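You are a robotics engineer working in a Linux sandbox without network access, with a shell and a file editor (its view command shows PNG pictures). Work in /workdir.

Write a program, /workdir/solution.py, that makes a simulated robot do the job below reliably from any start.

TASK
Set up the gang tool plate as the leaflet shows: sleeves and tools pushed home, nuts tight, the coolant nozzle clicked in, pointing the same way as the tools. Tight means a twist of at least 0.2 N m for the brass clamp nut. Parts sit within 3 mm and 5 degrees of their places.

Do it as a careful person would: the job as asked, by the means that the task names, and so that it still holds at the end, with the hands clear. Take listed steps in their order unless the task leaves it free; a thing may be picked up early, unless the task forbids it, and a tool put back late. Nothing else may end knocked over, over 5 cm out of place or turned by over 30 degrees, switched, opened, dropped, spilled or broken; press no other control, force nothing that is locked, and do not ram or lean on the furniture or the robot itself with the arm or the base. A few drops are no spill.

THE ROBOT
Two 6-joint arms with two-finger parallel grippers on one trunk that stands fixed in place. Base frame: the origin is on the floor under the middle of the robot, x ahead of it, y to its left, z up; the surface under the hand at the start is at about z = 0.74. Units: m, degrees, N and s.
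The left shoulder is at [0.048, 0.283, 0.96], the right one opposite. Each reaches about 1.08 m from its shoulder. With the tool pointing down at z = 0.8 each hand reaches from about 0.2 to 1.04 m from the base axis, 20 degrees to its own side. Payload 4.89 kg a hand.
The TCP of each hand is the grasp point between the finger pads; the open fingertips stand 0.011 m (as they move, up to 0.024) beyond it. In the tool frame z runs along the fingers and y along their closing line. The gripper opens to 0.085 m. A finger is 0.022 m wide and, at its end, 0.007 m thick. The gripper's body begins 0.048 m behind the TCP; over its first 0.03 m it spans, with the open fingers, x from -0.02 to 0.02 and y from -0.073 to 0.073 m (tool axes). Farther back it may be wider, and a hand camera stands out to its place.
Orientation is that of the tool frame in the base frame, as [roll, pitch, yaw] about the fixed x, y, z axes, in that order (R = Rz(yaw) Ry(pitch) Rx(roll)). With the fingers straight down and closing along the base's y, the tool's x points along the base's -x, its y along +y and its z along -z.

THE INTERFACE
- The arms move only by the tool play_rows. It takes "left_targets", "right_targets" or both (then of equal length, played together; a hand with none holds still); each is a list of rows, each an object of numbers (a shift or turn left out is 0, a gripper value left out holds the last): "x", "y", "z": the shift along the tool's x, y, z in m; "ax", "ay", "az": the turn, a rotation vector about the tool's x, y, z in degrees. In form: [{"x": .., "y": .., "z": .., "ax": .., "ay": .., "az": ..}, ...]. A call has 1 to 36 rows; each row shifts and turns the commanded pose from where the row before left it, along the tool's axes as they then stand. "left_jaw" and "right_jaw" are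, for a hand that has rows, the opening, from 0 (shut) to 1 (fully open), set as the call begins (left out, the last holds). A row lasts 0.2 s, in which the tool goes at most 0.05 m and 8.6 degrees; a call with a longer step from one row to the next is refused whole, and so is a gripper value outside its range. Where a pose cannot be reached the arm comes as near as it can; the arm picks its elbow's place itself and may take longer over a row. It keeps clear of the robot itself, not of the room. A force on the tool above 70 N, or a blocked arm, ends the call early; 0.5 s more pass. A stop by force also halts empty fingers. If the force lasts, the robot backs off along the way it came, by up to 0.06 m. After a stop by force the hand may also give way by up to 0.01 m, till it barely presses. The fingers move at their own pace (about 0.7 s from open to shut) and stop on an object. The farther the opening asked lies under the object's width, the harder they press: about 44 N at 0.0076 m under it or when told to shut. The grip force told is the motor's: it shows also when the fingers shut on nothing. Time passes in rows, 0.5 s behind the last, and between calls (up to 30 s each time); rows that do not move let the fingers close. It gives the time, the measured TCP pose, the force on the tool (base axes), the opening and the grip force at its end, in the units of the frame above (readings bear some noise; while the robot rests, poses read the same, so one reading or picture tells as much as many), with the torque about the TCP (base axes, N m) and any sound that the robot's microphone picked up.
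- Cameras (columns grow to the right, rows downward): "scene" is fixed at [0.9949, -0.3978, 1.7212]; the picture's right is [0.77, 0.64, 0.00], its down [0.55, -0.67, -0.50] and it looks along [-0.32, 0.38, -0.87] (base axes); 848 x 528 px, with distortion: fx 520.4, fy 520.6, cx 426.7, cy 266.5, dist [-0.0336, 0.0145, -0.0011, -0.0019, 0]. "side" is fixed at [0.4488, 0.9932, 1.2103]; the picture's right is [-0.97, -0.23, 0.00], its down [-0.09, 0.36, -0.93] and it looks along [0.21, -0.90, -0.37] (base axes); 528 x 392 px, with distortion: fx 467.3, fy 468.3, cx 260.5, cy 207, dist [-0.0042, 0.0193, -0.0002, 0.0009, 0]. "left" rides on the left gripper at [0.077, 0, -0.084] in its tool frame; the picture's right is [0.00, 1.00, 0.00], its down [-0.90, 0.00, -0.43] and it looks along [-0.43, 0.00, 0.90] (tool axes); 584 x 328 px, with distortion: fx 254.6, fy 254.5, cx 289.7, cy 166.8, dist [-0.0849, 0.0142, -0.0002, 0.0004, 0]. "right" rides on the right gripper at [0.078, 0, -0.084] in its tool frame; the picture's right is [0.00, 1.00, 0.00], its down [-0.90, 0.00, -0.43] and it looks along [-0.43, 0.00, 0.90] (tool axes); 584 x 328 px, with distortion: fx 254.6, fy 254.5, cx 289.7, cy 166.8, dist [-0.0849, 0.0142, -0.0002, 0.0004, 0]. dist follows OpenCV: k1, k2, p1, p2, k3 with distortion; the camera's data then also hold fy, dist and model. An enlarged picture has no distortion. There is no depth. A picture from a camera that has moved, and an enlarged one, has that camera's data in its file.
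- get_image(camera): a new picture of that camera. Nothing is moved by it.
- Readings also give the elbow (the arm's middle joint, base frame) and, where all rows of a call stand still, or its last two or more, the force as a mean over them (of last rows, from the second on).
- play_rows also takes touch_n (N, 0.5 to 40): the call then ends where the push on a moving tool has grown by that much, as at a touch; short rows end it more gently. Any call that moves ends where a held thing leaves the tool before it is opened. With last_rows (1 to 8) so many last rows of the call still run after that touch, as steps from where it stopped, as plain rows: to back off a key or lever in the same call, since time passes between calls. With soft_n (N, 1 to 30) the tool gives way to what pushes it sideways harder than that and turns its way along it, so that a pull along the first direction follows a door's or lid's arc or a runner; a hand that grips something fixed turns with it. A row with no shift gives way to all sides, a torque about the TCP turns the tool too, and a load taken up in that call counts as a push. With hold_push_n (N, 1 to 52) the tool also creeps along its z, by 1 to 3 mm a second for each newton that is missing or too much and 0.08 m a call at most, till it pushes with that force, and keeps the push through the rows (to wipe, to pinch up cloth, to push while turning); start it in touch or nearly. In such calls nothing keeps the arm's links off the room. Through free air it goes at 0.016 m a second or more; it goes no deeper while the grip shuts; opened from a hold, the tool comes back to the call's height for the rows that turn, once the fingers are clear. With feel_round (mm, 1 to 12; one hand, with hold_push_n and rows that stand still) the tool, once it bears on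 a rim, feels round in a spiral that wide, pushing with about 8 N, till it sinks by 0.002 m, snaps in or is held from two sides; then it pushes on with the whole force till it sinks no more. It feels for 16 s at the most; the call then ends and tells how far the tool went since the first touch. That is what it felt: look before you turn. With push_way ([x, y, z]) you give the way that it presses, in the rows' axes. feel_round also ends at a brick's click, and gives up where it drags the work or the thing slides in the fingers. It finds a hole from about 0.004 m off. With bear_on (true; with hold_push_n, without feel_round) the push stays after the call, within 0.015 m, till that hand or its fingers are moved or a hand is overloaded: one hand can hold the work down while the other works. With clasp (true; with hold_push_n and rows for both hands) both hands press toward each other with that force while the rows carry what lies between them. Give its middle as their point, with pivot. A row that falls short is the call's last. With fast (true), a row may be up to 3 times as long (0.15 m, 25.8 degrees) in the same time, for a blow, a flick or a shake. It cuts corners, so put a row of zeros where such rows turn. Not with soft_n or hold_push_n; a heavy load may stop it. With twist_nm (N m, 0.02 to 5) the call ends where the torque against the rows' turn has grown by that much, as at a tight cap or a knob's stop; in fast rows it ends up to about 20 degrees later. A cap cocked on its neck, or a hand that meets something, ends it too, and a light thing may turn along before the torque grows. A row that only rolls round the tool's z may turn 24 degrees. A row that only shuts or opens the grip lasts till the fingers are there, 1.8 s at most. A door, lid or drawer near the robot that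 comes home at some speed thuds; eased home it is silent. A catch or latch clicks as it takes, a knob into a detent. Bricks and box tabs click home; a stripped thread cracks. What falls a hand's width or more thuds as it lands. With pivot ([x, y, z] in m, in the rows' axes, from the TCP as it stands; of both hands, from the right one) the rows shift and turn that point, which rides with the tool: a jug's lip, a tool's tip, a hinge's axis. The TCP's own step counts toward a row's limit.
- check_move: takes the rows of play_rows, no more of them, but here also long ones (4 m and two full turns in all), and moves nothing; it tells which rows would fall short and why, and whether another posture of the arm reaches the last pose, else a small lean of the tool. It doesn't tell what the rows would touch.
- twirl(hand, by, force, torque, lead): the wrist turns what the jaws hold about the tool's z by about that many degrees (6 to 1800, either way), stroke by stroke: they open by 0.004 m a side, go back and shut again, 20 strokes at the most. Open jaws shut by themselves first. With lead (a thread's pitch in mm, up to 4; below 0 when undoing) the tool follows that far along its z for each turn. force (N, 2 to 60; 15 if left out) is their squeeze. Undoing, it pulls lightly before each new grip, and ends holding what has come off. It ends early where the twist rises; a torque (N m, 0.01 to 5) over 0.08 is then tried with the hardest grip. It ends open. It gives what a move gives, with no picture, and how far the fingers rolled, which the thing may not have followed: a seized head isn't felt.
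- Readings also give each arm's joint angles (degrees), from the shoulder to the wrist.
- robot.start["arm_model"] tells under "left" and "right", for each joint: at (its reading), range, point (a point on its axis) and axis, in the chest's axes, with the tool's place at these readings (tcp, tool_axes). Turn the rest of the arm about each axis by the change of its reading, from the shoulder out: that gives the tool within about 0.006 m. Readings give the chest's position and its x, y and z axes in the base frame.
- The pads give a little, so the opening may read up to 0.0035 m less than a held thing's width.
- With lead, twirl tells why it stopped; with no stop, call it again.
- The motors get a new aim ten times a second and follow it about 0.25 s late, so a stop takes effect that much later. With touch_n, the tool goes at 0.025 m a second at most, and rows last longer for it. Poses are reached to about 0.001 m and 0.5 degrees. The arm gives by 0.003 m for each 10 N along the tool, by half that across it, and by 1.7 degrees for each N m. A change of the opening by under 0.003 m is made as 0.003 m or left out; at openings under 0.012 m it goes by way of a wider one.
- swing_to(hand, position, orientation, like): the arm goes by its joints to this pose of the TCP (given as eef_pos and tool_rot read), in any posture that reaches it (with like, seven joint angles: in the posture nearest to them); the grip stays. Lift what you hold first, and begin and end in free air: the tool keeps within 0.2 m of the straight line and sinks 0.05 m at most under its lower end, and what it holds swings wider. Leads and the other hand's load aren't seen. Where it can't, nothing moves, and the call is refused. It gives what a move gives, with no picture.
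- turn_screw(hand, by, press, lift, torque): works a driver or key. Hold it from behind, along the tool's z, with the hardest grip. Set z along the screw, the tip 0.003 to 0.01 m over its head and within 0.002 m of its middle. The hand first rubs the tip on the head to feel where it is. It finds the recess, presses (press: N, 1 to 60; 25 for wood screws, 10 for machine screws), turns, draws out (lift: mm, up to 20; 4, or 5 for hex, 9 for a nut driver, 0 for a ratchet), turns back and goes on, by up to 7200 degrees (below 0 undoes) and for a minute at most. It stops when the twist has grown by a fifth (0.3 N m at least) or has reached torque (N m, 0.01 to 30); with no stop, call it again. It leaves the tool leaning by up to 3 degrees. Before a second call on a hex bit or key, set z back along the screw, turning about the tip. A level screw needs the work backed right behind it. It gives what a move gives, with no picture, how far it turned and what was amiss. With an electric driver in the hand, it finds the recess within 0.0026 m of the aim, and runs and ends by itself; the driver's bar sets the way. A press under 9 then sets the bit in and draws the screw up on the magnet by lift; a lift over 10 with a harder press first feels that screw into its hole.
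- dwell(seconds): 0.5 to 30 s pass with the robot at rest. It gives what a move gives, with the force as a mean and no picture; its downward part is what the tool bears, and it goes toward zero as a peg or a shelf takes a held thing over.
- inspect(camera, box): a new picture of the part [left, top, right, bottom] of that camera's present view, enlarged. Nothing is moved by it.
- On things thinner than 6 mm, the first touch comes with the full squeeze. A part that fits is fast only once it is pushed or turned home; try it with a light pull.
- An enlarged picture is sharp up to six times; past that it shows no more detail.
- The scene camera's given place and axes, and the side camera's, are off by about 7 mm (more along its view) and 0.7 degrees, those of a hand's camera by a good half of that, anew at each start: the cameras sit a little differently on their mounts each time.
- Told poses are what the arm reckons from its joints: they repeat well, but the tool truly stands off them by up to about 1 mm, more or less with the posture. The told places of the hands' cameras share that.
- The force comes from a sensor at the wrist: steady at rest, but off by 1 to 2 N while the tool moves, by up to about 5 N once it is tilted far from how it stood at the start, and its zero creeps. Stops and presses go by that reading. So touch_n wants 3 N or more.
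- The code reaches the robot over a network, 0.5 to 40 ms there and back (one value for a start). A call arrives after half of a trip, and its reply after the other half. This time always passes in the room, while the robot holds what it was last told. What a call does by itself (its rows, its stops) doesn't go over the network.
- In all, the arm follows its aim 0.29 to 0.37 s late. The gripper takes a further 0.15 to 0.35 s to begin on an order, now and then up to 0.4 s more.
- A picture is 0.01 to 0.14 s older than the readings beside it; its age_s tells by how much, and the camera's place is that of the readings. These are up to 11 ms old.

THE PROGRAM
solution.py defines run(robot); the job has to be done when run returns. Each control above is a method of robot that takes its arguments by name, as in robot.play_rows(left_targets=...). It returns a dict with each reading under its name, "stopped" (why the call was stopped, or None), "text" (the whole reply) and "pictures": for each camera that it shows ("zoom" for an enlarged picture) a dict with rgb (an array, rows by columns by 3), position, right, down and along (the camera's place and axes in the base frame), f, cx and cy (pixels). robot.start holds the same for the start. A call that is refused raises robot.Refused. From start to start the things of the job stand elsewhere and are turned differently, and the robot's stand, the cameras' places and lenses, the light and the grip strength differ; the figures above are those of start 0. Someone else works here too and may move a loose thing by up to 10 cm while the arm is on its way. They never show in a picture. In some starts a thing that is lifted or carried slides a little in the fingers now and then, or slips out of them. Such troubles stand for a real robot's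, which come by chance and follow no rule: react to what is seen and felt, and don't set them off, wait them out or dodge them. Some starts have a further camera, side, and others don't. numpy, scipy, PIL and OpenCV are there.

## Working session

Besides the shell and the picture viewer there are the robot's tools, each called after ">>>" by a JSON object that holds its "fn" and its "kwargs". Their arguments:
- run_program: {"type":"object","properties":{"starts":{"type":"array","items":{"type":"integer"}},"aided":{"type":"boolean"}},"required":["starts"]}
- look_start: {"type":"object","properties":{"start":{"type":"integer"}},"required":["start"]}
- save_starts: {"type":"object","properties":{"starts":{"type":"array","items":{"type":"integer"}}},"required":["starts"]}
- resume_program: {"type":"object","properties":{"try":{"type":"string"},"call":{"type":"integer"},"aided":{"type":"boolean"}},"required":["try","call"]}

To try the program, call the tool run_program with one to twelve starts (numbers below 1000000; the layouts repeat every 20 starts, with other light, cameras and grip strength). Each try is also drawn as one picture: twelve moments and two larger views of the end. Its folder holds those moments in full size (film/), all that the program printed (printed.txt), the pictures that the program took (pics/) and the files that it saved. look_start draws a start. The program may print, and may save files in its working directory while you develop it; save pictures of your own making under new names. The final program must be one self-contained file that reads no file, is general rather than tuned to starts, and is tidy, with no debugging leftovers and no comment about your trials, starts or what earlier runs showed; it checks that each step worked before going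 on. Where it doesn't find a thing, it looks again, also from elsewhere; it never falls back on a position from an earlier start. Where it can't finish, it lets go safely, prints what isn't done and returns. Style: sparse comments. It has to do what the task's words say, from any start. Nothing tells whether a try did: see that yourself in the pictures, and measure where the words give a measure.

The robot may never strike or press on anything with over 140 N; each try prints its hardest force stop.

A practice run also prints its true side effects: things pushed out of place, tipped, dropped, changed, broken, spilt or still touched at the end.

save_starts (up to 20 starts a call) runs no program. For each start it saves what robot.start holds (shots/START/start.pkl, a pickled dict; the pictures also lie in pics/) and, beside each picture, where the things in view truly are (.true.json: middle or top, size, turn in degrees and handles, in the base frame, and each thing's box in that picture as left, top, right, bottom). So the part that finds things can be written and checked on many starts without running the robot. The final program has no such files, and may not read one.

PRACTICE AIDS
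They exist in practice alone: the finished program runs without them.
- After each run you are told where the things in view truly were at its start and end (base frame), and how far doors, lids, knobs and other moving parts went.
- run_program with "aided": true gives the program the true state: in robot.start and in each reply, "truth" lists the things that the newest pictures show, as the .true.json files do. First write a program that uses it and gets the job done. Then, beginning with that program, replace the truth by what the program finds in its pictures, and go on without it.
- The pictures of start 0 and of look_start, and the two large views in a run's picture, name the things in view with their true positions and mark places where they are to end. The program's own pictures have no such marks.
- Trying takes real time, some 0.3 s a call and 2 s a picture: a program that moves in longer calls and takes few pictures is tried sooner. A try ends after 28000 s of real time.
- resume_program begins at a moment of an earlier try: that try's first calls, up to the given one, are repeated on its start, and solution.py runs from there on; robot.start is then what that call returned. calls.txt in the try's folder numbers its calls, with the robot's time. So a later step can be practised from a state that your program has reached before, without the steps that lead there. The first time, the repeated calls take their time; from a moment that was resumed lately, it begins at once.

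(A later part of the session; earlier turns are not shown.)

```bash
cd /workdir && cat src/g_eyes.py src/c_arm.py dev/hook.py
```

```text
# ---------------------------------------------------------------- looking

class Moved(Trouble):
    """Something is not where it was, so the step has to be planned anew."""


LOOKOUTS = (
    ((0.5, 0.5, 1.1, 20), (0.7, 0.5, 1.1, 12), (0.82, 0.42, 1.08, -5), (0.8, 0.12, 1.08, -8),
     (0.68, 0.12, 1.1, 10), (0.5, 0.12, 1.1, 20)),
    ((0.45, 0.32, 1.06, 15), (0.6, 0.62, 1.06, 5), (0.8, 0.58, 1.06, 0), (0.76, 0.28, 1.06, -15),
     (0.72, 0.0, 1.06, 0), (0.62, 0.3, 1.06, 15), (0.56, -0.02, 1.06, 10)),
)


def ring(at, radius):
    return [at + radius * level(a) for a in range(0, 360, 30)]


class Eyes:
    """Moves the hands about above the bench and keeps track of what their cameras show."""

    def __init__(self, robot):
        self.rig, self.bench = Rig(robot), Bench()
        self.planner = Planner(self.bench, self.rig.arms)
        self.duds = []

    def hand(self, arm, jaw=None):
        if arm.hold is None:
            return empty_hand(round(max(arm.width, jaw or 0), 3))
        return Hand(arm.hold.width, SHAPES[arm.kind], arm.hold.G)

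    def travel(self, arm, goal, jaw=None):
        for other in self.rig.arms:
            if other is not arm:
                self.park(other)
        self.fly(arm, goal, jaw)

    def fly(self, arm, goal, jaw=None):
        stations = self.planner.way(arm, goal, self.hand(arm, jaw))
        if jaw is not None and stations[0][2, 3] > arm.aim[2, 3] + 0.005:
            arm.move(stations[0])
        stopped = arm.move(*stations, speed=0.04 if arm.hold is None else 0.025, jaw=jaw)
        if arm.hold is not None and not arm.holding:
            raise Trouble(f"the {arm.kind} has slipped out of the fingers")
        if stopped or np.linalg.norm(arm.pose[:3, 3] - goal[:3, 3]) > 0.008:
            arm.resync()
            raise Trouble(f"the {arm.name} hand didn't get there: {stopped}")

    def park(self, arm):
        place = pose((0.42, 0.56 * arm.side, 1.08), down(180))
        if apart(arm.aim, place) > 0.01:
            self.fly(arm, place)

    def calibrate(self, arm):
        for x, y in ((0.55, 0.3), (0.6, 0.1), (0.65, 0.45)):
            self.travel(arm, pose((x, y * arm.side, 1.1), down(180, -10)))
            views = []
            for width in (0.02, 0.05, OPEN):
                arm.grip(width)
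                views.append(arm.view(apply(arm.pose, pad_shape(width).edges[:, :3])))
            correction = calibrate(views)
            LOG("calibrate", arm.name, correction)
            if correction is not None:
                arm.correction = correction
                return

    def missing(self):
        have = collections.Counter([part.kind for part in self.bench.loose] + [kind for kind, _ in self.bench.mounted])
        return collections.Counter(kind for kind, _ in STEPS) - have

    def survey(self):
        views, self.duds = [], []
        for lookouts in LOOKOUTS:
            for arm in self.rig.arms:
                for x, y, z, lean in lookouts:
                    self.travel(arm, pose((x, y * arm.side, z), down(180, lean)), OPEN)
                    views.append(self.scan(arm))
            self.bench.chart(views)
            LOG("survey", self, views)
            if self.bench.plate is not None and self.bench.easels and not self.missing():
                break

    def scan(self, arm):
        """Brings the list of loose parts up to date from one wide view."""
        bench, view = self.bench, arm.view()
        for part in list(bench.loose):
            shown = painted_share(view, part.kind, part.T, bench.screen(part.T[:3, 3], part), 0.9)
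            if shown is not None and shown < 0.15:
                LOG("gone", part.kind, part.T, view=view)
                bench.loose.remove(part)
        blind = view.own_hand.copy()
        blind[:2], blind[-2:], blind[:, :2], blind[:, -2:] = True, True, True, True
        ground = (view.bare > 0) | (bench.plate is not None and view.covered(PLATE, bench.plate))
        for colour in ("blue", "red", "green", "bronze", "gold", "dark"):
            kinds = [kind for kind, patch in PATCHES.items() if patch[0] == colour]
            sizes = min(PATCHES[kind][2] for kind in kinds), max(PATCHES[kind][3] for kind in kinds)
            tried = []
            while len(tried) < 8 and any(self.missing()[kind] for kind in kinds):
                known = bench.known_pixels(view)
                places = [at for at in blotches(view, view.masks[colour] & ~known & ~view.own_hand, *sizes,
                                                ground | known, widened(blind, 2))
                          if all(np.linalg.norm(at - p) > 0.015 for p in tried)
                          and sum(np.linalg.norm(at - p) < 0.02 for p in self.duds) < 3]
                if not places:
                    break
                tried.append(places[0])
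                if self.identify(arm, kinds, places[0]) is None:
                    self.duds.append(places[0])
        return view

    def identify(self, arm, kinds, at, known=None):
        """Takes a close look at a patch of colour and enters the part that it belongs to."""
        bench = self.bench
        view = arm.view(ring(at, 0.045 if kinds[-1] in ("holder", "sleeve", "nut") else 0.075))
        around = view.project(ring(at, 0.028) + ring(at, 0.04))
        floors = [floor for floor, colour in ((TABLE + BOARD, "wood"), (TABLE, "table"))
                  if view.sample(around, view.masks[colour].astype(np.float32)).mean() > 0.2]
        if bench.plate is not None and within(bench.plate, [at], [(-165, 165, -45, 45)]):
            floors.append(TABLE + 0.016)
        screen = bench.screen(at, known)
        part, score = max((recognise(view, kind, at, floors or [TABLE], screen) for kind in kinds), key=lambda f: f[1])
        LOG("identify", kinds, at, part, score, view=view)
        if score < (0.58 if known is None else 0.45):
            return None
        bench.loose = [p for p in bench.loose if p is not known and np.linalg.norm(p.middle - part.middle) > 0.018
                       and not (p.kind == part.kind and p.kind not in ("holder", "sleeve", "nut"))] + [part]
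        return part

    def look(self, arm, around=None):
        """A picture for which the held part, if there is one, has been measured anew."""
        if arm.hold is None:
            return arm.view(around)
        if not arm.holding:
            raise Trouble(f"the {arm.kind} has slipped out of the fingers")
        shape = SHAPES[arm.kind]
        if around is None:
            view = arm.view()
        else:
            view = arm.view(np.vstack([around, apply(arm.held, shape.hull())]))
            T, score = fit_held(view, arm.kind, arm.held, arm.pose)
            LOG("held", arm.kind, score, difference(inv(arm.pose) @ T, arm.hold.G), view=view, T=T)
            if score < 0.35:
                raise Trouble(f"the {arm.kind} sits oddly in the fingers")
            arm.hold = arm.hold._replace(G=inv(arm.pose) @ T)
        view.carries(shape, arm.held)
        return view

    def watch_plate(self, view, play=0.005, turns=1):
        """Updates the plate's pose; tells whether it is still about where it was."""
        T, score = self.bench.fit_plate(view, self.bench.plate, play, turns)
        LOG("plate", score, difference(T, self.bench.plate), view=view, T=T)
        if score > 0.5:
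            self.bench.plate = T
        return score > 0.5

    def seek_plate(self, arm):
        x, y, _ = self.bench.plate[:3, 3]
        views, before = [], self.bench.plate
        for dx, dy in ((-0.1, 0.08), (-0.1, -0.08), (-0.2, 0)):
            T = pose((min(x + dx, 0.72), y + dy, 1.06), down(180))
            if arm.reaches(T):
                self.travel(arm, T)
                views.append(self.look(arm))
        if views:
            self.bench.find_plate(views)
        if not views or self.bench.plate is None:
            self.bench.plate = before
            raise Trouble("the plate is not to be seen")

    def measure(self, view, step):
        """The pose on the plate of a part that has been put on; None if it isn't there."""
        (kind, _), bench = step, self.bench
        goal, (sign, length, _) = bench.seat(*step), ENTRIES[kind]
        screen = Shape().add(bench.assembly(step), bench.plate, edges=False)
        out = np.outer(np.arange(0, length, 0.5) * MM, -sign * goal[:3, 2])
        twists = {"holder": (0,), "nozzle": (0, -8, 8, -16, 16)}.get(kind, (0,))
        starts = [slide(view, SHAPES[kind], goal @ pose(R=turn(Z, a)), out, 0.001, screen)[0] for a in twists]
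        slack = (0.2, 0.2, 3, 0.3, 0.3, {"holder": 2, "nozzle": 6}.get(kind, 0.01))
        T, score = max((fit([view], SHAPES[kind], T, slack, goal[:3, :3], 0.0015, screen) for T in [goal] + starts),
                       key=lambda found: found[1])
        shown = painted_share(view, kind, T, screen, 0.08)
        LOG("measure", step, score, shown, inv(goal) @ T, view=view, T=T)
        return inv(bench.plate) @ T if score > 0.35 and (shown is None or shown > 0.3) else None


def fit_held(view, kind, T, tool):
    """The pose of a held part, which can only have slid along the pads and turned between them."""
    shape, frame = SHAPES[kind], tool[:3, :3]
    if kind != "holder":
        frame = np.stack([T[:3, 2], tool[:3, 1], np.cross(T[:3, 2], tool[:3, 1])], 1)
    roll = 3 if kind == "nozzle" else 0.05
    steady = fit([view], shape, T, (0.7, 0.2, 0.3, roll, 0.4, 0.3), frame, 0.0015)
    pads = tool @ pose((0, 0, fingertip(view.width) - 0.01))
    shifts = grid((tool[:3, 0], 0.01, 0.001), (tool[:3, 2], 0.012, 0.001))
    tried = [slide(view, shape, pads @ pose(R=turn(Y, a)) @ inv(pads) @ T, shifts, 0.001) for a in range(-36, 37, 4)]
    slid = max((fit([view], shape, start, (2, 0.2, 2, roll, 3, 0.3), frame, 0.0015)
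                for start in [steady[0]] + [T for T, _ in sorted(tried, key=lambda found: -found[1])[:3]]),
               key=lambda found: found[1])
    return slid if slid[1] > steady[1] + 0.08 else steady


# ---------------------------------------------------------------- arms

def posture(side, T):
    """The arm's heading, wrist roll, stretch (m short of straight) and wrist points; None if out of reach."""
    base = np.array([0.06, 0.42 * side, 0.96])
    wrist = T[:3, 3] - 0.242 * T[:3, 2]
    d = wrist - base
    radius = np.hypot(d[0], d[1])
    if radius < 0.28:
        return None
    way = heading(d) + side * np.degrees(np.arcsin(0.134 / radius))
    across = level(way + 90)
    link = np.cross(T[:3, 2], across)
    if np.linalg.norm(link) < 0.45:
        return None
    link = unit(link)
    inner = wrist - 0.1 * link
    housing = inner + 0.134 * side * across
    spare = 0.817 - np.linalg.norm(housing - base)
    roll = np.degrees(np.arctan2(np.cross(-link, T[:3, 0]) @ -T[:3, 2], -link @ T[:3, 0]))
    if spare < 0.003 or abs(roll) > 171:
        return None
    return way, roll, spare, np.array([wrist, inner, housing])


class Arm:
    def __init__(self, rig, name):
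        self.rig, self.name, self.side = rig, name, 1 if name == "left" else -1
        self.aim = self.pose
        self.correction = np.eye(4)
        self.kind = self.hold = None        # what the hand holds, and how
        picture = rig.robot.start["pictures"][name]
        self.lens = View(picture)
        self.mount = inv(self.pose) @ self.lens.told

    def reading(self, key):
        return self.rig.last[f"{self.name}_{key}"]

    @property
    def pose(self):
        R = Rotation.from_euler("xyz", self.reading("tool_rot"), degrees=True).as_matrix()
        return pose(self.reading("eef_pos"), R)

    @property
    def width(self):
        return float(np.clip(self.reading("grip_width"), 0, 0.086))

    @property
    def force(self):
        return np.array(self.reading("force"), float)

    @property
    def holding(self):
        return self.hold is not None and -0.005 < self.width - self.hold.width < 0.003

    @property
    def held(self):
        return self.pose @ self.hold.G

    def reaches(self, T):
        return posture(self.side, T) is not None

    def route(self, A, B, speed=0.04, spin=8.0):
        """Poses from A to B, turning the way that the wrist allows."""
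        ends = posture(self.side, A), posture(self.side, B)
        yaw = rotvec(B[:3, :3] @ A[:3, :3].T)[2]
        if None not in ends:
            yaw = ends[1][0] + ends[1][1] - ends[0][0] - ends[0][1]
        rest = rotvec(A[:3, :3].T @ turn(Z, -yaw) @ B[:3, :3])
        whole = np.linalg.norm(A[:3, :3].T @ Z * yaw + rest)
        if np.linalg.norm(rest) > 5:
            whole = abs(yaw) + np.linalg.norm(rest)
        n = int(max(1, np.ceil(np.linalg.norm(B[:3, 3] - A[:3, 3]) / speed), np.ceil(whole / spin)))
        return [pose(A[:3, 3] + t * (B[:3, 3] - A[:3, 3]),
                     turn(Z, t * yaw) @ A[:3, :3] @ turn(rest, t * np.linalg.norm(rest)))
                for t in np.arange(1, n + 1) / n]

    def play(self, poses, jaw=None, **options):
        """Plays the poses as rows; gives the reason if the call was stopped."""
        if jaw is not None:
            options[f"{self.name}_jaw"] = float(np.clip(jaw / OPEN, 0, 1))
        for first in range(0, len(poses), 36):
            rows = []
            for T in poses[first:first + 36]:
                step = inv(self.aim) @ T
                rows.append(dict(zip(("x", "y", "z", "ax", "ay", "az"),
                                     np.round(np.r_[step[:3, 3], rotvec(step[:3, :3])], 6).tolist())))
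                self.aim = T
            stopped = self.rig.call("play_rows", **{f"{self.name}_targets": rows}, **options)["stopped"]
            if stopped or "hold_push_n" in options or "soft_n" in options:
                self.resync()
            if stopped:
                return stopped
        return None

    def resync(self):
        now = self.pose
        if np.linalg.norm(rotvec(now[:3, :3].T @ self.aim[:3, :3])) < 0.6:
            now[:3, :3] = self.aim[:3, :3]
        self.aim = now

    def move(self, *stations, speed=0.04, spin=8.0, **options):
        poses = [self.aim]
        for T in stations:
            if not np.allclose(T, poses[-1], atol=1e-6):
                poses += poses[-1:] * (len(poses) > 1) + self.route(poses[-1], T, speed, spin)
        return self.play(poses[1:] or poses, **options)

    def shift(self, d, **options):
        return self.move(shifted(self.aim, d), **options)

    def grip(self, width):
        self.play([self.aim], jaw=width)

    def settle(self, point, target, approach, tolerance=0.00025):
        """Brings a point of the tool's frame onto target; small errors need a run-up along approach."""
        for _ in range(3):
            error = target - apply(self.pose, point)
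            if np.linalg.norm(error - approach * (error @ approach)) < tolerance and abs(error @ approach) < 0.001:
                return
            goal = shifted(self.aim, error)
            if self.play([shifted(goal, -0.004 * approach), shifted(goal, -0.002 * approach), goal]):
                raise Trouble("the hand was stopped while lining up")

    def view(self, around=None):
        """A picture from the hand's camera, enlarged to the given points if there are any."""
        if around is None:
            picture = self.rig.robot.get_image(camera=self.name)["pictures"][self.name]
        else:
            self.lens.T = self.pose @ self.mount
            uv, size = self.lens.project(around), self.lens.size
            r2 = np.minimum((((uv - self.lens.centre) / self.lens.f) ** 2).sum(1, keepdims=True), 2.0)
            uv = np.clip(self.lens.centre + (uv - self.lens.centre) * (1 - 0.075 * r2), 0, size)
            share = np.clip(((np.ptp(uv, axis=0) + 24) / size).max(), 0.2, 1.0)
            corner = np.clip((uv.min(0) + uv.max(0) - share * size) / 2, 0, size * (1 - share))
            box = np.round(np.r_[corner, corner + share * size]).astype(int).tolist()
            picture = self.rig.robot.inspect(camera=self.name, box=box)["pictures"]["zoom"]
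        return View(picture, self.correction, self.pose, self.width)


class Rig:
    def __init__(self, robot):
        self.robot, self.last = robot, robot.start
        self.left, self.right = Arm(self, "left"), Arm(self, "right")
        self.arms = [self.left, self.right]

    def call(self, control, **arguments):
        try:
            self.last = getattr(self.robot, control)(**arguments)
        except self.robot.Refused as refusal:
            for arm in self.arms:
                arm.resync()
            raise Trouble(f"{control} was refused: {refusal}") from None
        return self.last


import pickle, os, time as _time
DBG={'n':0,'job':None,'t0':_time.time()}
LOGF=open('log.txt','w')
def fmt(T): return str(np.round(T[:3,3]*1e3,1))+str(np.round(Rotation.from_matrix(T[:3,:3]).as_euler('xyz',degrees=True),1))
np.set_printoptions(suppress=True,linewidth=200)
def save_view(view,tag='v',**k):
    DBG['n']+=1; name='%03d_%s'%(DBG['n'],tag)
    d={k:v for k,v in view.__dict__.items() if k not in('smooth','screen','blurs','own_hand','masks','bare')}
    d['rgb']=cv2.imencode('.png',d['rgb'])[1]; d['extra']=k
    pickle.dump(d,open(name+'.pkl','wb'))
    return name[:3]
def _txt(a):
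    if isinstance(a,Part): return f'{a.kind}{fmt(a.T)}{"C" if a.cradled else a.floor}'
    if isinstance(a,np.ndarray):
        if a.shape==(4,4): return fmt(a)
        if a.shape==(6,): return str(np.round(a[:3]*1e3,1))+str(np.round(np.degrees(a[3:]),1))
        return str(a.round(3))
    if isinstance(a,(float,np.floating)): return '%.3g'%a
    return str(a).replace('\n',' / ')
def _state(job):
    b=job.bench
    return dict(bench=dict(b.__dict__,loose=[(p.kind,p.T,p.floor,p.cradled) for p in b.loose]),done=list(job.done),cal=[a.correction for a in job.rig.arms],
                aim=[a.aim for a in job.rig.arms],load=[(a.kind,a.hold and tuple(a.hold)) for a in job.rig.arms])
def LOG(tag,*a,view=None,**k):
    job=DBG['job']; n='   '
    if tag=='survey':
        n=','.join(save_view(v,'wide') for v in a[1] if not hasattr(v,'saved') and not setattr(v,'saved',1)); a=(dict(job.missing()),job.bench.plate,*job.bench.easels)
    if view is not None:
        b=job.bench; k['scene']=dict(plate=b.plate,mounted=dict(b.mounted),loose=[(p.kind,p.T) for p in b.loose],held=[(x.kind,x.held) for x in job.rig.arms if x.hold is not None])
        k['args']=[(x.kind,x.T,x.floor,x.cradled) if isinstance(x,Part) else x for x in a]; n=save_view(view,tag,**k)
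    if tag in('survey','pick','detour','plate_move','trouble','moved'): pickle.dump(_state(job),open('state_%d.pkl'%DBG['calls'],'wb'))
    print(n,'c%d t%.0f'%(DBG['calls'],job.rig.last['t']),tag,*[_txt(x) for x in a],file=LOGF,flush=True)
class _Count:
    def __init__(s,r): s._r=r; DBG['calls']=0
    def __getattr__(s,k):
        v=getattr(s._r,k)
        if k in('start','Refused'): return v
        def f(**kw):
            DBG['calls']+=1; return v(**kw)
        return f
def run(robot):
    robot=_Count(robot)
    if 'pictures' not in robot.start or 'left' not in robot.start['pictures'] or RESUME:
        robot.start['pictures']={h:robot.get_image(camera=h)['pictures'][h] for h in ('left','right')}
    job=DBG['job']=Job(robot)
    if RESUME:
        S=pickle.load(open(RESUME,'rb')); job.bench.__dict__.update(S['bench']); job.bench.loose=[Part(*p) for p in job.bench.loose]; job.done=S['done']
        for a,c,m,l in zip(job.rig.arms,S['cal'],S['aim'],S['load']): a.correction=c; a.aim=m; a.kind=l[0]; a.hold=l[1] and Hold(*l[1])
        job.calibrate=lambda arm:None
    try: job.run()
    finally: print('calls',DBG['calls'],'t',job.rig.last['t'],'real',round(_time.time()-DBG['t0']),'fail',{f'{k[0][:3]}{k[1]}':round(v,1) for k,v in job.failures.items() if v})
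RESUME=None
```

```bash
cd /workdir && cat src/f_plan.py
```

```text
# ---------------------------------------------------------------- planning

STEPS = ([(kind, i) for kind in ("holder", "sleeve") for i in range(4)] + list(zip(LEAFLET_ORDER, range(4)))
         + [("nut", i) for i in range(4)] + [("nozzle", 0)])
CLEAR = 0.082           # carried this far over the table, a thing passes over all parts
STANDOFF = 0.075        # the hand looks at a part from this far back

# Where a part is gripped (mm): the place along its z, its width there, how far the fingertips reach past.
GRIPS = {"holder": (20, 40, 11.6), "nut": (10.5, 24.8, 5.5), "sleeve": (-13, 24, 7), "nozzle": (17, 20, 7),
         **{colour: (-13, 20, 7) for colour in TOOLS}}
# How a part goes in: the way along its z, over what length (mm), and its point that enters first (mm).
ENTRIES = {"holder": (-1, 54.5, (*STUD_HOLE, 0)), "nut": (-1, 14.5, (0, 0, 0)), "sleeve": (1, 34, (0, 0, 34)),
           "nozzle": (-1, 9, (0, 0, -9)), **{colour: (1, 30, (0, 0, 30)) for colour in TOOLS}}
WORK_ZONE = [(-175, 240, -60, 70), (-150, 110, -150, 0)]

Hold = collections.namedtuple("Hold", "G width cost")               # G: the part's pose in the tool's frame
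Pick = collections.namedtuple("Pick", "cost arm part hold T opening")


def cheapest(options):
    return min(options, key=lambda option: option[0], default=None)


def by_cost(options):
    return sorted(options, key=lambda option: option[0])


def backed(T, distance):
    return shifted(T, -distance * T[:3, 2])


def lifted(T, hand):
    return shifted(T, Z * max(0.0, TABLE + CLEAR - apply(T, hand.ends)[:, 2].min()))


def run_up(kind, goal):
    """The shift from a seat to where the part is just clear of it."""
    sign, length, _ = ENTRIES[kind]
    return -sign * (length + 4) * MM * goal[:3, 2]


def strain(arm, T):
    """A cost that grows near the limits of the arm."""
    _, roll, spare, _ = posture(arm.side, T)
    return abs(roll) / 600 + max(0, abs(roll) - 150) / 25 + max(0, 1 - spare / 0.03)


def stances(arm, kind, T, G, tilts=(0,)):
    """The reachable poses of the tool, with their costs, for a part at T that may turn about its own axis."""
    if kind in ("holder", "nozzle", "plate"):
        spins = [0]
    else:
        spins = range(0, 360, 15) if abs(T[2, 2]) > 0.7 else [a + tilt for a in (0, 180) for tilt in tilts]
    poses = [T @ pose(R=turn(Z, a)) @ inv(G) for a in spins]
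    return by_cost((strain(arm, P) + 3 * abs(P[2, 1]), P) for P in poses
                   if P[2, 2] < -0.5 and abs(P[2, 1]) < 0.2 + max(tilts) / 60 and arm.reaches(P))


def holds(part):
    """The grips on a resting part: the closing line level, the fingers leaning about it."""
    along, width, depth = np.array(GRIPS[part.kind]) * MM
    R, leans, found = part.T[:3, :3], (0, 7, 15, 30, 45), []
    if part.kind == "holder":
        yaws = heading(R[:, abs(R[2]).argmin()]) + np.arange(0, 360, 90)
    elif abs(R[2, 2]) > 0.7:
        yaws, leans = [heading(R[:, 0])], (0, 20, 45)
    else:
        yaws = heading(R[:, 2]) + np.array([180, 0])
    if part.cradled:
        depth, leans = 0.0012, (0, 5, 10)
    if part.kind == "nozzle":
        leans += (52, 58)
    for yaw, lean in itertools.product(yaws, {s * a for a in leans for s in (1, -1)}):
        tool = down(yaw, lean)
        across = 0.046 if part.kind == "holder" and abs(tool[:, 1] @ R[:, 0]) > 0.7 else width
        T = pose(apply(part.T, along * Z) - tool[:, 2] * (fingertip(across) - depth), tool)
        T[2, 3] += max(0.0, part.floor + 0.0015 - apply(T, empty_hand(across).ends)[:, 2].min())
        cost = abs(lean) / (10 if part.cradled else 40) + (across > width) + 0.6 * (level(yaw) @ R[:, 2] > 0.5)
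        found.append(Hold(inv(T) @ part.T, across, cost))
    return sorted(found, key=lambda hold: hold.cost)


def plate_holds():
    found = []
    for x, tips, yaw, lean in itertools.product((-4, -25), (2, 11), (0, 180), (0, -12, 12)):
        tool = down(yaw, lean)
        T = pose(np.array([x, 0, tips + abs(lean) / 7]) * MM - tool[:, 2] * fingertip(0.07), tool)
        found.append(Hold(inv(T), 0.07, abs(x + 4) / 15 + tips / 10 + abs(lean) / 20))
    return found


def grasp(arm, part, hold, cloud):
    """The best way for an arm to come to this hold on a resting part; None if there is no room."""
    extras = (0.004,) if part.cradled else (0.015, 0.006)
    for extra in extras:
        hand = empty_hand(round(hold.width + extra, 3))
        for cost, T in stances(arm, part.kind, part.T, hold.G):
            if all(hand.room(arm, backed(T, d), cloud) > 0.0003 for d in (0, STANDOFF, 0.015, 0.04)):
                return Pick(hold.cost + cost + 0.5 * (extra < extras[0]), arm, part, hold, T, hold.width + extra)
    return None


def seating(arm, hold, kind, goal, cloud, off_plate):
    """The cost and the tool's pose of the best way to seat a held part; None if there is none."""
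    options = stances(arm, kind, goal, hold.G, (0, -10, 10, -20, 20))
    if kind == "nut":
        options = [(cost, T) for cost, T in options if T[2, 2] < -0.99 and abs(posture(arm.side, T)[1]) < 45][:3]
    for cost, T in options:
        loaded, released = Hand(hold.width, SHAPES[kind], hold.G), empty_hand(round(hold.width + 0.008, 3))
        before = shifted(T, run_up(kind, goal))
        checks = [(released, backed(T, d), cloud) for d in (STANDOFF, 0, 0.03)]
        checks += [(loaded, lifted(before, loaded), cloud), (loaded, before, cloud), (loaded, T, off_plate)]
        if kind == "nut":
            checks += [(empty_hand(0.038), T @ pose(R=turn(Z, a)), cloud) for a in (-120, -60, 60, 120)]
        if all(hand.room(arm, at, points) > 0 for hand, at, points in checks):
            return cost, T
    return None


def resting(kind, rest, at, yaw):
    middle = apply(rest, SHAPES[kind].hull().mean(0))
    return Part(kind, flat(at[0], at[1], yaw) @ shifted(rest, -middle * (1, 1, 0)))


class Planner:
    def __init__(self, bench, arms):
        self.bench, self.arms = bench, arms

    def picks(self, part, movable=True):
        cloud = self.bench.cloud(part, movable, near=part.middle)
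        cloud = np.vstack([cloud, padded(apply(part.T, CLOUDS[part.kind]), 0.0)])
        return by_cost(filter(None, (grasp(arm, part, hold, cloud) for hold in holds(part) for arm in self.arms)))

    def seating(self, arm, hold, step, part=None, movable=True):
        goal = self.bench.seat(*step)
        if not stances(arm, step[0], goal, hold.G, (0, -20, 20)):
            return None
        return seating(arm, hold, step[0], goal, *(self.bench.cloud(part, movable, plate, goal[:3, 3])
                                                   for plate in (True, False)))

    def direct(self, step, part, movable=True):
        """The picks from which a part can go straight to its seat, each with its whole cost."""
        found = [(pick, self.seating(pick.arm, pick.hold, step, part, movable)) for pick in self.picks(part, movable)]
        return by_cost(pick._replace(cost=pick.cost + seated[0]) for pick, seated in found if seated)

    def in_the_way(self, arm, hand, poses, but=None):
        return [part for part in self.bench.loose if part is not but and not part.cradled and any(
            hand.room(arm, T, padded(apply(part.T, CLOUDS[part.kind]), 0.004), -1) < 0 for T in poses)]

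    def blockers(self, step, part):
        """The loose parts that alone keep a part from its seat."""
        pick = cheapest(self.direct(step, part, movable=False))
        if pick is None:
            return []
        seated = self.seating(pick.arm, pick.hold, step, part, False)[1]
        before = shifted(seated, run_up(step[0], self.bench.seat(*step)))
        poses = [backed(T, d) for T in (pick.T, seated, before) for d in (0, 0.03)]
        return self.in_the_way(pick.arm, Hand(pick.opening, part.shape, pick.hold.G), poses, part)

    def spots(self, part, keep_out=()):
        """Places on the table where a part may be laid aside, the best first; keep_out are poses of the plate."""
        bench, chosen = self.bench, []
        clearance = cv2.distanceTransform(bench.free.astype(np.uint8), cv2.DIST_L2, 5)[::5, ::5] * CELL
        P, clearance = CELLS[::5, ::5][clearance > 0.05], clearance[clearance > 0.05]
        for other in bench.loose:
            if other is not part:
                distances = np.linalg.norm(P[:, None, :2] - apply(other.T, other.shape.hull())[:, :2], axis=-1)
                clearance = np.minimum(clearance, distances.min(1))
        cost = (np.linalg.norm(P - part.middle, axis=1) + 10 * np.maximum(0, 0.075 - clearance)
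                + 2 * np.maximum(0, abs(P[:, 0] - 0.64) - 0.14) + 2 * np.maximum(0, abs(P[:, 1]) - 0.5))
        zone = [(x0 - 40, x1 + 40, y0 - 40, y1 + 40) for x0, x1, y0, y1 in WORK_ZONE]
        for at in P[np.argsort(cost)]:
            if all(np.linalg.norm(at - p) > 0.07 for p in chosen) and not any(
                    within(T, [at], zone) for T in [bench.plate, *keep_out]):
                chosen.append(at)
                yield at

    def layings(self, part, grips, keep_out=()):
        """For spot after spot, the ways to lay a part down there with one of the (cost, arm, hold) grips."""
        for at in itertools.islice(self.spots(part, keep_out), 30):
            cloud, found = self.bench.cloud(part, near=at, on_board=False), []
            for rest in RESTS[part.kind]:
                for yaw in [0] if part.kind != "holder" and abs(rest[2, 2]) > 0.7 else range(0, 360, 30):
                    laid = resting(part.kind, rest, at, yaw)
                    laying, grip = first_grasp(laid, grips, cloud)
                    if laying and part.shape.distance(apply(inv(laid.T), cloud[:, :3])).min(initial=1) > 0.012:
                        twist = angle(laid.T[:2, :3].ravel(), part.T[:2, :3].ravel())
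                        found.append((laying.cost + twist / 300 + 3 * (rest is not RESTS[part.kind][0]), grip, laying))
            yield by_cost(found), cloud

    def detour(self, part, step=None, keep_out=()):
        """A pick and a laying that take a part elsewhere: where the step can follow, if one is given."""
        picks, usual = self.picks(part), RESTS[part.kind][0]
        follow = [] if step is None else self.seatable(step, part, self.arms)
        tumble = None
        for options, cloud in self.layings(part, [(pick.cost, pick.arm, pick.hold, pick) for pick in picks], keep_out):
            good = []
            for cost, grip, laying in options:
                upset = angle(laying.part.T[2, :3], usual[2, :3])
                after = first_grasp(laying.part, follow, cloud)[0] if upset < 20 else None
                if step is None or after:
                    good.append((cost + (after.cost if after else 0), grip[3], laying))
                elif tumble is None and upset < angle(part.T[2, :3], usual[2, :3]) - 30:
                    tumble = grip[3], laying
            if good:
                return cheapest(good)[1:]
            if tumble and tumble[1].part.T[2, :3] @ usual[2, :3] < 0.9:
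                break
        if tumble is None:
            raise Trouble(f"the {part.kind} can't be moved to a better place")
        return tumble

    def seatable(self, step, part, arms):
        """The grips on a part in its usual rest with which it can be seated."""
        sample = resting(step[0], RESTS[step[0]][0], (0, 0), 0)
        found = [(self.seating(arm, hold, step, part, False), arm, hold) for hold in holds(sample) for arm in arms]
        return by_cost((seated[0] + hold.cost, arm, hold) for seated, arm, hold in found if seated)

    def way(self, arm, goal, hand, part=None):
        """Stations of a path to the goal that passes over everything."""
        cloud = self.bench.cloud(part, on_board=False)
        cloud = cloud[cloud[:, 2] > TABLE + 0.05]
        first, last = lifted(arm.aim, hand), lifted(goal, hand)
        for rise, pull in itertools.product((0, 0.03, 0.07, 0.14, 0.24), (0, 0.06, 0.15)):
            vias = [shifted(T, Z * min(rise, max(0, 1.14 - T[2, 3])) - pull * X) for T in (first, last)]
            stations = [first] + vias * (rise + pull > 0) + [last]
            poses = [T for A, B in zip(stations, stations[1:]) for T in arm.route(A, B, 0.02)]
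            if all(hand.room(arm, T, cloud, CLEAR - 0.006) > 0.002 for T in poses[:-1]):
                return stations + [goal]
        raise Trouble(f"no clear way for the {arm.name} hand")

    def workable(self, plate, steps, limit, loose_arms):
        """Whether these steps can be done with the plate there, at costs under the limit."""
        cloud = self.bench.cloud(movable=False, plate=False, near=plate[:3, 3], radius=0.36)
        for kind, station in steps:
            cradled = kind == "sleeve" or kind in TOOLS
            sample = Part(kind, flat(0, 0, 0) @ (CRADLE if cradled else RESTS[kind][0]), cradled=cradled)
            arms = self.arms[1:] if cradled else self.arms if kind == "nozzle" else loose_arms
            grips = [hold for hold in holds(sample) if hold.G[0, 2] < 0 or not cradled]
            spare = limit + (1.4 if kind == "nozzle" else 0)
            found = ((seating(arm, hold, kind, plate @ seat(kind, station), cloud, cloud), hold)
                     for hold in grips if hold.cost < spare for arm in arms)
            if not any(seated and seated[0] + hold.cost < spare for seated, hold in found):
                return False
        return True

    def plate_move(self, steps):
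        """A pick of the plate, the poses that it passes to a better place, and the parts that are in the way."""
        bench, plate = self.bench, Part("plate", self.bench.plate)
        own = bench.cloud(movable=False, near=plate.T[:3, 3])
        picks = by_cost(filter(None, (grasp(arm, plate, hold, own) for hold in plate_holds() for arm in self.arms)))
        cloud, hull = bench.cloud(movable=False, plate=False), PLATE.hull()[:8]
        cloud = cloud[cloud[:, 2] < TABLE + 0.3]
        clearance = cv2.distanceTransform(bench.free.astype(np.uint8), cv2.DIST_L2, 5) * CELL
        things = [apply(part.T, part.shape.hull()) for part in bench.loose if not part.cradled]
        goals = []
        for x, y, yaw in itertools.product(np.arange(0.56, 0.83, 0.025), np.arange(-0.15, 0.21, 0.025), range(-180, 180, 15)):
            T = flat(x, y, heading(plate.T[:3, 0]) + yaw)
            i, j = np.round((apply(T, hull)[:, :2] - CELLS[0, 0, :2]) / CELL).astype(int).T
            if clearance[i, j].min() > 0.03:
                crowd = sum(within(T, P, [(-170, 170, -50, 50)]) for P in things)
                goals.append((10 * apart(T, plate.T) + abs(yaw) / 60 + crowd, T))
        plans = []
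        for cost, goal in by_cost(goals):
            if plans and cost > cheapest(plans)[0] or len(plans) > 8:
                break
            if picks and self.workable(goal, steps, 0.7, self.arms[:1]):
                plans += itertools.islice(self.carries(picks, goal, cloud), 1)
        if not plans:
            raise Trouble("the plate can't be moved to a better place")
        return cheapest(plans)[1:]

    def carries(self, picks, goal, cloud):
        """Low paths of the gripped plate to the goal, which only loose parts are in the way of."""
        start, shape = self.bench.plate, self.bench.assembly()
        for pick in picks[:8]:
            arm, G = pick.arm, pick.hold.G
            hand, found = Hand(pick.opening, shape, G), []
            slid = pose(goal[:3, 3], start[:3, :3])
            for vias in ([], [slid], *([shifted(start, 0.04 * level(a))] for a in range(0, 360, 90))):
                stations = [T @ inv(G) for T in (start, *vias, goal)]
                poses = [T for A, B in zip(stations, stations[1:]) for T in arm.route(A, B, 0.012, 4)]
                least = min(0.008, hand.room(arm, pick.T, cloud, -1) - 0.001)
                if all(hand.room(arm, T, cloud, -1) > least for T in poses + [backed(poses[-1], STANDOFF)]):
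                    blockers = self.in_the_way(arm, Hand(pick.opening + 0.01, shape, G), [pick.T] + poses)
                    sweep = sum(angle(A[:3, 1], B[:3, 1]) for A, B in zip(poses, poses[1:]))
                    found.append((10 * apart(start, goal) + sweep / 60 + len(blockers) + 0.2 * len(vias) + pick.cost,
                                  pick, [T @ G for T in poses], blockers))
            if found:
                yield cheapest(found)


def first_grasp(part, grips, cloud):
    """The first of the (cost, arm, hold) grips that can be taken on a part, with that cost added."""
    for grip in grips:
        found = grasp(grip[1], part, grip[2], cloud)
        if found:
            return found._replace(cost=found.cost + grip[0]), grip
    return None, None
```

```bash
cd /workdir && cat src/e_bench.py src/d_colour.py
```

```text
# ---------------------------------------------------------------- what is on the bench

CELL = 0.005
CELLS = np.stack(np.meshgrid(np.arange(0.22, 1.3, CELL), np.arange(-0.85, 0.87, CELL), [TABLE],
                             indexing="ij"), -1)[:, :, 0]
EASEL_CLOUD = EASEL.points(0.012)
EASEL_CLOUD = EASEL_CLOUD[EASEL_CLOUD[:, 2] > -0.001]


def seen(views, masks):
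    """The cells of the table's plane that lie in the mask in any of the views."""
    layer = np.zeros(CELLS.shape[:2], bool)
    for view, mask in zip(views, masks):
        uv = view.project(CELLS.reshape(-1, 3)).reshape(*layer.shape, 2)
        layer |= view.inside(uv) & (view.sample(uv, (mask & ~view.own_hand).astype(np.float32)) > 0.6)
    return layer


def bare_table(views):
    table = seen(views, (view.masks["table"] for view in views))
    return cv2.morphologyEx(table.astype(np.uint8), cv2.MORPH_OPEN, np.ones((2, 2))) > 0


def share(layer, yaw, *boxes):
    """For each cell, the mean of a map over boxes (x0, x1, y0, y1 in mm) laid there at this yaw."""
    r = int(np.ceil(max(np.hypot(max(-b[0], b[1]), max(-b[2], b[3])) for b in boxes) * MM / CELL))
    i, j = np.mgrid[-r:r + 1, -r:r + 1] * CELL / MM
    c, s, _ = level(yaw)
    u, v = c * i + s * j, c * j - s * i
    kernel = np.any([(u >= x0) & (u <= x1) & (v >= y0) & (v <= y1) for x0, x1, y0, y1 in boxes], axis=0)
    return cv2.filter2D(layer.astype(np.float32), -1, (kernel / kernel.sum()).astype(np.float32),
                        borderType=cv2.BORDER_REPLICATE)


def peaks(merits, yaws, least, count):
    """The best places, well apart, in maps of merit for each yaw."""
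    merit, which = np.max(merits, axis=0), np.argmax(merits, axis=0)
    for _ in range(count):
        at = np.unravel_index(merit.argmax(), merit.shape)
        if merit[at] < least:
            return
        yield flat(*CELLS[at][:2], yaws[which[at]])
        merit[np.linalg.norm(CELLS - CELLS[at], axis=-1) < 0.3] = -1


def within(T, P, boxes):
    """Whether any of the points lies in one of the boxes (mm) of the frame T."""
    u, v, _ = apply(inv(T), P).T / MM
    return any(((u >= x0) & (u <= x1) & (v >= y0) & (v <= y1)).any() for x0, x1, y0, y1 in boxes)


class Hand:
    """The hand at some opening, with what it holds, for checks of room."""

    def __init__(self, width, load=None, G=None):
        self.shape = hand_shape(width)
        ends = finger_shape(width)
        self.body = np.vstack(self.shape.corners()[len(ends.solids):])
        if load is not None:
            self.shape.add(load, G, edges=False)
            ends.add(load, G, edges=False)
        self.ends = ends.hull()
        hull = self.shape.hull()
        self.low, self.high = hull.min(0) - 0.03, hull.max(0) + 0.03

    def room(self, arm, T, cloud, floor=0.0008):
        """The gap to the nearest obstacle, up to 2 cm; below zero where the pose can't be taken."""
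        stance = posture(arm.side, T)
        if stance is None or stance[3][:, 2].min() < TABLE + 0.12:
            return -1.0
        if apply(T, self.ends)[:, 2].min() < TABLE + floor or apply(T, self.body)[:, 2].min() < TABLE + floor + 0.008:
            return -1.0
        local = (cloud[:, :3] - T[:3, 3]) @ T[:3, :3]
        near = ((local > self.low) & (local < self.high)).all(1)
        gap = (self.shape.distance(local[near]) - cloud[near, 3]).min(initial=0.02)
        tall = cloud[cloud[:, 2] > stance[3][:, 2].min() - 0.09, :3]
        return min(gap, np.linalg.norm(tall[:, None] - stance[3], axis=-1).min(initial=1.0) - 0.07)


@functools.lru_cache(maxsize=64)
def empty_hand(width):
    return Hand(width)


def padded(P, pad):
    return np.c_[P, np.full(len(P), pad)]


class Bench:
    def __init__(self):
        self.plate = None
        self.mounted = {}           # (kind, station): pose on the plate
        self.loose = []
        self.easels = []
        self.free = np.zeros(CELLS.shape[:2], bool)
        self.fixed = np.zeros((0, 4))

    def seat(self, kind, station):
        return self.plate @ seat(kind, station, self.mounted.get(("holder", station)))

    def assembly(self, without=None):
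        shape = Shape().add(PLATE, np.eye(4))
        for (kind, station), T in self.mounted.items():
            if (kind, station) != without:
                shape.add(SHAPES[kind], T)
        return shape

    def screen(self, around, without=None, plate=True):
        """The known things that may hide something at this place."""
        shape = Shape()
        for part in self.loose:
            if part is not without and np.linalg.norm(part.T[:3, 3] - around) < 0.25:
                shape.add(part.shape, part.T, edges=False)
        if plate and self.plate is not None and np.linalg.norm(self.plate[:3, 3] - around) < 0.3:
            shape.add(self.assembly(), self.plate, edges=False)
        return shape

    def cloud(self, target=None, movable=True, plate=True, near=None, on_board=True, radius=0.14):
        """Points on the obstacles other than the target, each with the gap that it asks for."""
        fixed = self.fixed
        if on_board and target is not None and (target.cradled or target.floor == TABLE + BOARD):
            fixed = fixed[(np.linalg.norm(fixed[:, :3] - target.middle, axis=1) > 0.075) | (fixed[:, 3] > 0)]
        clouds = [fixed] + [padded(apply(part.T, CLOUDS[part.kind]), 0.0025) for part in self.loose
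                            if part is not target and (movable or part.cradled)]
        if plate and self.plate is not None:
            clouds.append(padded(apply(self.plate, CLOUDS["plate"]), 0.0003))
            clouds += [padded(apply(self.plate @ T, CLOUDS[kind]), 0.0003) for (kind, _), T in self.mounted.items()]
        cloud = np.vstack(clouds)
        if near is not None:
            cloud = cloud[np.linalg.norm(cloud[:, :2] - near[:2], axis=1) < radius + 2 * (cloud[:, 2] - TABLE)]
        return cloud

    def known_pixels(self, view, grow=3):
        things = [(part.shape, part.T) for part in self.loose] + [(EASEL, T) for T in self.easels]
        if self.plate is not None:
            things += [(SHAPES[kind], self.plate @ T) for (kind, _), T in self.mounted.items()]
        mask = np.zeros(view.rgb.shape[:2], bool)
        for shape, T in things:
            mask |= view.covered(shape, T)
        return widened(mask, grow)

    def chart(self, views):
        """Maps the free table top, the easels, the plate and all else from overlapping wide views."""
        table, wood = bare_table(views), seen(views, (view.masks["wood"] for view in views))
        self.find_easels(views, seen(views, (view.masks["pale"] for view in views)) & ~table, table)
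        self.find_plate(views)
        known = [self.known_pixels(view, 4) for view in views]
        if self.plate is not None:
            known = [mask | view.covered(PLATE, self.plate, 4) for view, mask in zip(views, known)]
        other = seen(views, (~mask for mask in known)) & ~table
        other = cv2.morphologyEx(other.astype(np.uint8), cv2.MORPH_OPEN, np.ones((3, 3))) > 0
        _, labels, stats, _ = cv2.connectedComponentsWithStats(table.astype(np.uint8))
        top = np.zeros(table.shape, np.uint8)
        cells = np.argwhere(labels == 1 + stats[1:, 4].argmax())
        cv2.fillConvexPoly(top, cv2.convexHull(cells[:, ::-1].astype(np.int32)), 1)
        self.free = (top > 0) & ~other
        clutter = other & widened(top, 6)
        board = widened(~widened(~widened(wood, 4), 16), 22)
        clouds = [padded(CELLS[cells] + height * Z, 0.0) for cells, height in (
            (clutter, BOARD), (clutter & ~(board & widened(table, 3)), 0.028), (clutter & ~widened(wood, 3), 0.042))]
        for T in self.easels:
            clouds.append(padded(apply(T, EASEL_CLOUD), 0.008))
            u, v, _ = np.moveaxis(apply(inv(T), CELLS), -1, 0)
            self.free &= ~((u > -0.005) & (abs(v) < 0.22))
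        ahead = self.easels[0] if self.easels else flat(0, 0, 0)
        back = apply(inv(ahead), CELLS[top > 0])[:, 0].max()
        wall = grid((Y, 1.0, 0.025), (Z, 0.3, 0.025)) + (back + 0.005, 0, 0.3)
        self.fixed = np.vstack(clouds + [padded(apply(ahead, wall), 0.01)])

    def find_easels(self, views, pale, table):
        yaws = np.arange(-36, 37, 3)
        merits = [share(pale, yaw, (5, 110, -205, 205)) - share(pale, yaw, (-25, -5, -205, 205))
                  + 0.5 * share(table, yaw, (-25, -5, -205, 205), (0, 40, 220, 240), (0, 40, -240, -220)) for yaw in yaws]
        self.easels = []
        for T in peaks(merits, yaws, 1.05, 2):
            if T[0, 3] > 0.65:
                showing = sorted(views, key=lambda view: -len(view.outline(EASEL, T)[0]))[:3]
                self.easels.append(fit(showing, EASEL, T, (8, 8, 0.1, 0.01, 0.01, 2), reach=0.01)[0])

    def find_plate(self, views):
        solid = seen(views, (~view.masks["wood"] for view in views)) & ~bare_table(views)
        solid &= seen(views, (view.masks["pale"] for view in views)) | ~seen(views, (view.masks["wood"] for view in views))
        for T in self.easels:
            u, v, _ = np.moveaxis(apply(inv(T), CELLS), -1, 0)
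            solid = solid & ~((u > 0) & (abs(v) < 0.24))
        yaws, best = np.arange(0, 180, 3), (None, 0.5)
        rim = [(-175, 175, 43, 60), (-175, 175, -60, -43), (163, 180, -43, 43), (-180, -163, -43, 43)]
        merits = [share(solid, yaw, (-152, 152, -32, 32)) - 0.6 * share(solid, yaw, *rim) for yaw in yaws]
        guesses = [T @ pose(R=turn(Z, a)) for T in peaks(merits, yaws, 0.5, 3) for a in (0, 180)]
        for T in guesses + [self.plate] * (self.plate is not None):
            showing = sorted(views, key=lambda view: -view.outline(PLATE, T)[3].sum())[:3]
            found = [self.fit_plate(view, T, 0.03, 6) for view in showing]
            score = np.mean([score for _, score in found])
            if score > best[1]:
                best = max(found, key=lambda f: f[1])[0], score
        self.plate = best[0]
        if self.plate is not None:
            self.loose = [part for part in self.loose
                          if self.assembly().distance(apply(inv(self.plate) @ part.T, CORES[part.kind])).min() > -0.003]

    def fit_plate(self, view, T, play, turns):
        """The plate's pose in a view, sought within play (m) and turns (degrees) of T, and its score."""
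        shape, screen, step = self.assembly(), self.screen(T[:3, 3], plate=False), max(0.001, play / 15)
        shifts = grid((T[:3, 0], play, step), (T[:3, 1], 0.6 * play, step))
        tried = [slide(view, shape, T @ pose(R=turn(Z, yaw)), shifts, step, screen)
                 for yaw in np.arange(-turns, turns + 0.1, 1.0)]
        fits = [fit([view], shape, T, (5, 5, 1, 0.1, 0.1, 2), reach=2 * step, screen=screen)
                for T, _ in sorted(tried, key=lambda found: -found[1])[:3]]
        T, score = max(fits, key=lambda found: found[1])
        return flat(T[0, 3], T[1, 3], heading(T[:3, 0])), score


# ---------------------------------------------------------------- finding parts

# Each kind's coloured patch (mm): colour, middle, least and most half-width, how far the middle may be misjudged.
PATCHES = {
    "nozzle": ("blue", (11, 0, 66), 3, 13, 12), "blue": ("blue", (0, 0, -7), 3, 15, 4),
    "red": ("red", (0, 0, -7), 3, 15, 4), "green": ("green", (0, 0, -7), 2.5, 15, 4),
    "sleeve": ("bronze", (0, 0, 6), 5, 20, 10), "nut": ("gold", (0, 0, 11), 4, 19, 6),
    "yellow": ("gold", (0, 0, -7), 4, 19, 4), "holder": ("dark", (0, 0, 20), 14, 48, 12),
}
PAINTED = {"nozzle": Shape(), "holder": HOLDER, "nut": NUT, "sleeve": SLEEVE,
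           **{colour: Shape().rod((0, 0, -14), (0, 0, 0), 19) for colour in TOOLS}}
PAINTED["nozzle"].solids = [NOZZLE.solids[i] for i in (2, 4, 5, 6)]
SKINS = {kind: shape.points(0.003) for kind, shape in PAINTED.items()}
CORES = {kind: np.vstack([apply(F, grid((X, h[0] / 2, h[0] / 2), (Y, h[1] / 2, h[1] / 2), (Z, 0.7 * h[2], 0.003)))
                          for F, h, _ in shape.solids]) for kind, shape in SHAPES.items()}


class Part:
    def __init__(self, kind, T, floor=TABLE, cradled=False):
        self.kind, self.shape, self.T, self.floor, self.cradled = kind, SHAPES[kind], T, floor, cradled

    @property
    def middle(self):
        return apply(self.T, self.shape.hull().mean(0))

    @property
    def slack(self):
        """How far it may be from its reckoned pose, given that it rests on something."""
        tilt = 0.3 if self.cradled or self.kind in ("holder", "nut") else 2.5
        spins = self.kind != "holder" and abs(self.T[2, 2]) > 0.9
        return 10, 10, 0.4 if tilt < 1 else 0.8, tilt, tilt, 0.01 if spins else 8


def painted_share(view, kind, T, screen=None, least=0.6):
    """How much of a part's coloured patch shows that colour; None if too little of it is in view."""
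    P = apply(T, SKINS[kind][~SHAPES[kind].hides(apply(inv(T), view.eye), SKINS[kind], -0.0004)])
    uv = view.project(P)
    shown = view.inside(uv, 0) & (view.sample(uv, view.own_hand.astype(np.float32)) < 0.5)
    if screen is not None:
        shown &= ~screen.hides(view.eye, P, -0.0002)
    if shown.mean() < least:
        return None
    return view.sample(uv[shown], view.masks[PATCHES[kind][0]].astype(np.float32)).mean()


def blotches(view, mask, least, most, ground, blind):
    """Middles of the patches of a mask that have a part's size, lie on the ground and are in full view."""
    mask = cv2.morphologyEx(mask.astype(np.uint8), cv2.MORPH_CLOSE, np.ones((3, 3), np.uint8))
    count, labels, stats, centres = cv2.connectedComponentsWithStats(mask)
    depth = cv2.distanceTransform(mask, cv2.DIST_L2, 3)
    for k in range(1, count):
        at = view.on_level(centres[k], TABLE + 0.015)[0]
        if stats[k, 4] < 12 or not (0.28 < at[0] < 1.15 and abs(at[1]) < 0.82):
            continue
        patch, scale = labels == k, view.f * MM / ((at - view.eye) @ view.T[:3, 2])
        if not least <= depth[patch].max() / scale <= most or (patch & blind).any():
            continue
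        if ground[widened(patch, int(min(12 * scale, 25))) & ~widened(patch, 3)].mean() > 0.35:
            weight = cv2.GaussianBlur(patch.astype(np.float32), (0, 0), 14 * scale)
            yield view.on_level(cv2.minMaxLoc(weight)[3], TABLE + 0.015)[0]


def filled_share(view, kind, T):
    """How much of a part's picture shows neither table nor wood."""
    uv = view.project(apply(T, CORES[kind]))
    return (1 - view.sample(uv, view.bare))[view.inside(uv, 0)].sum() / len(uv)


def recognise(view, kind, at, floors, screen=None):
    """The best reading of the patch near this place as a part of this kind, and its score."""
    colour, patch, _, size, play = PATCHES[kind]
    shape, best = SHAPES[kind], (None, 0.0)
    uv, scale = view.project(at)[0], view.f * MM / np.linalg.norm(at - view.eye)
    near = cv2.circle(np.zeros(view.rgb.shape[:2], np.uint8), np.round(uv).astype(int).tolist(), int(14 * scale), 1, -1)
    uv = cv2.minMaxLoc(cv2.GaussianBlur(view.masks[colour].astype(np.float32), (0, 0), 0.4 * size * scale), near)[3]
    shifts = grid((X, play * MM, 0.002), (Y, play * MM, 0.002))
    ways = [(rest, floor, False) for rest in RESTS[kind] for floor in floors]
    if TABLE + BOARD in floors and (kind == "sleeve" or kind in TOOLS):
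        ways.insert(0, (CRADLE, TABLE, True))
    for rest, floor, cradled in ways:
        middle = apply(rest, np.array(patch) * MM)
        x, y, _ = view.on_level(uv, floor + middle[2])[0]
        tried = []
        for yaw in [0] if kind != "holder" and abs(rest[2, 2]) > 0.9 else range(0, 360, 6):
            T, merit = slide(view, shape, flat(x, y, yaw, floor) @ shifted(rest, -middle * (1, 1, 0)), shifts, 0.002, screen)
            tried.append((T, merit * filled_share(view, kind, T)))
        tops = [tried[k] for k in range(len(tried)) if tried[k][1] >= max(tried[k - 1][1], tried[(k + 1) % len(tried)][1])]
        for T, _ in sorted(tops, key=lambda top: -top[1])[:6]:
            part = Part(kind, T, floor, cradled)
            part.T, score = fit([view], shape, T, part.slack, screen=screen)
            score *= min(1.0, (painted_share(view, kind, part.T, screen, 0.4) or 0.0) / 0.4)
            score *= min(1.0, filled_share(view, kind, part.T) / 0.85) * (1.0 if rest is ways[0][0] else 0.82)
            if score > best[1]:
                best = part, score
        if best[1] > 0.85 or cradled and best[1] > 0.62:
            break
    return best
```

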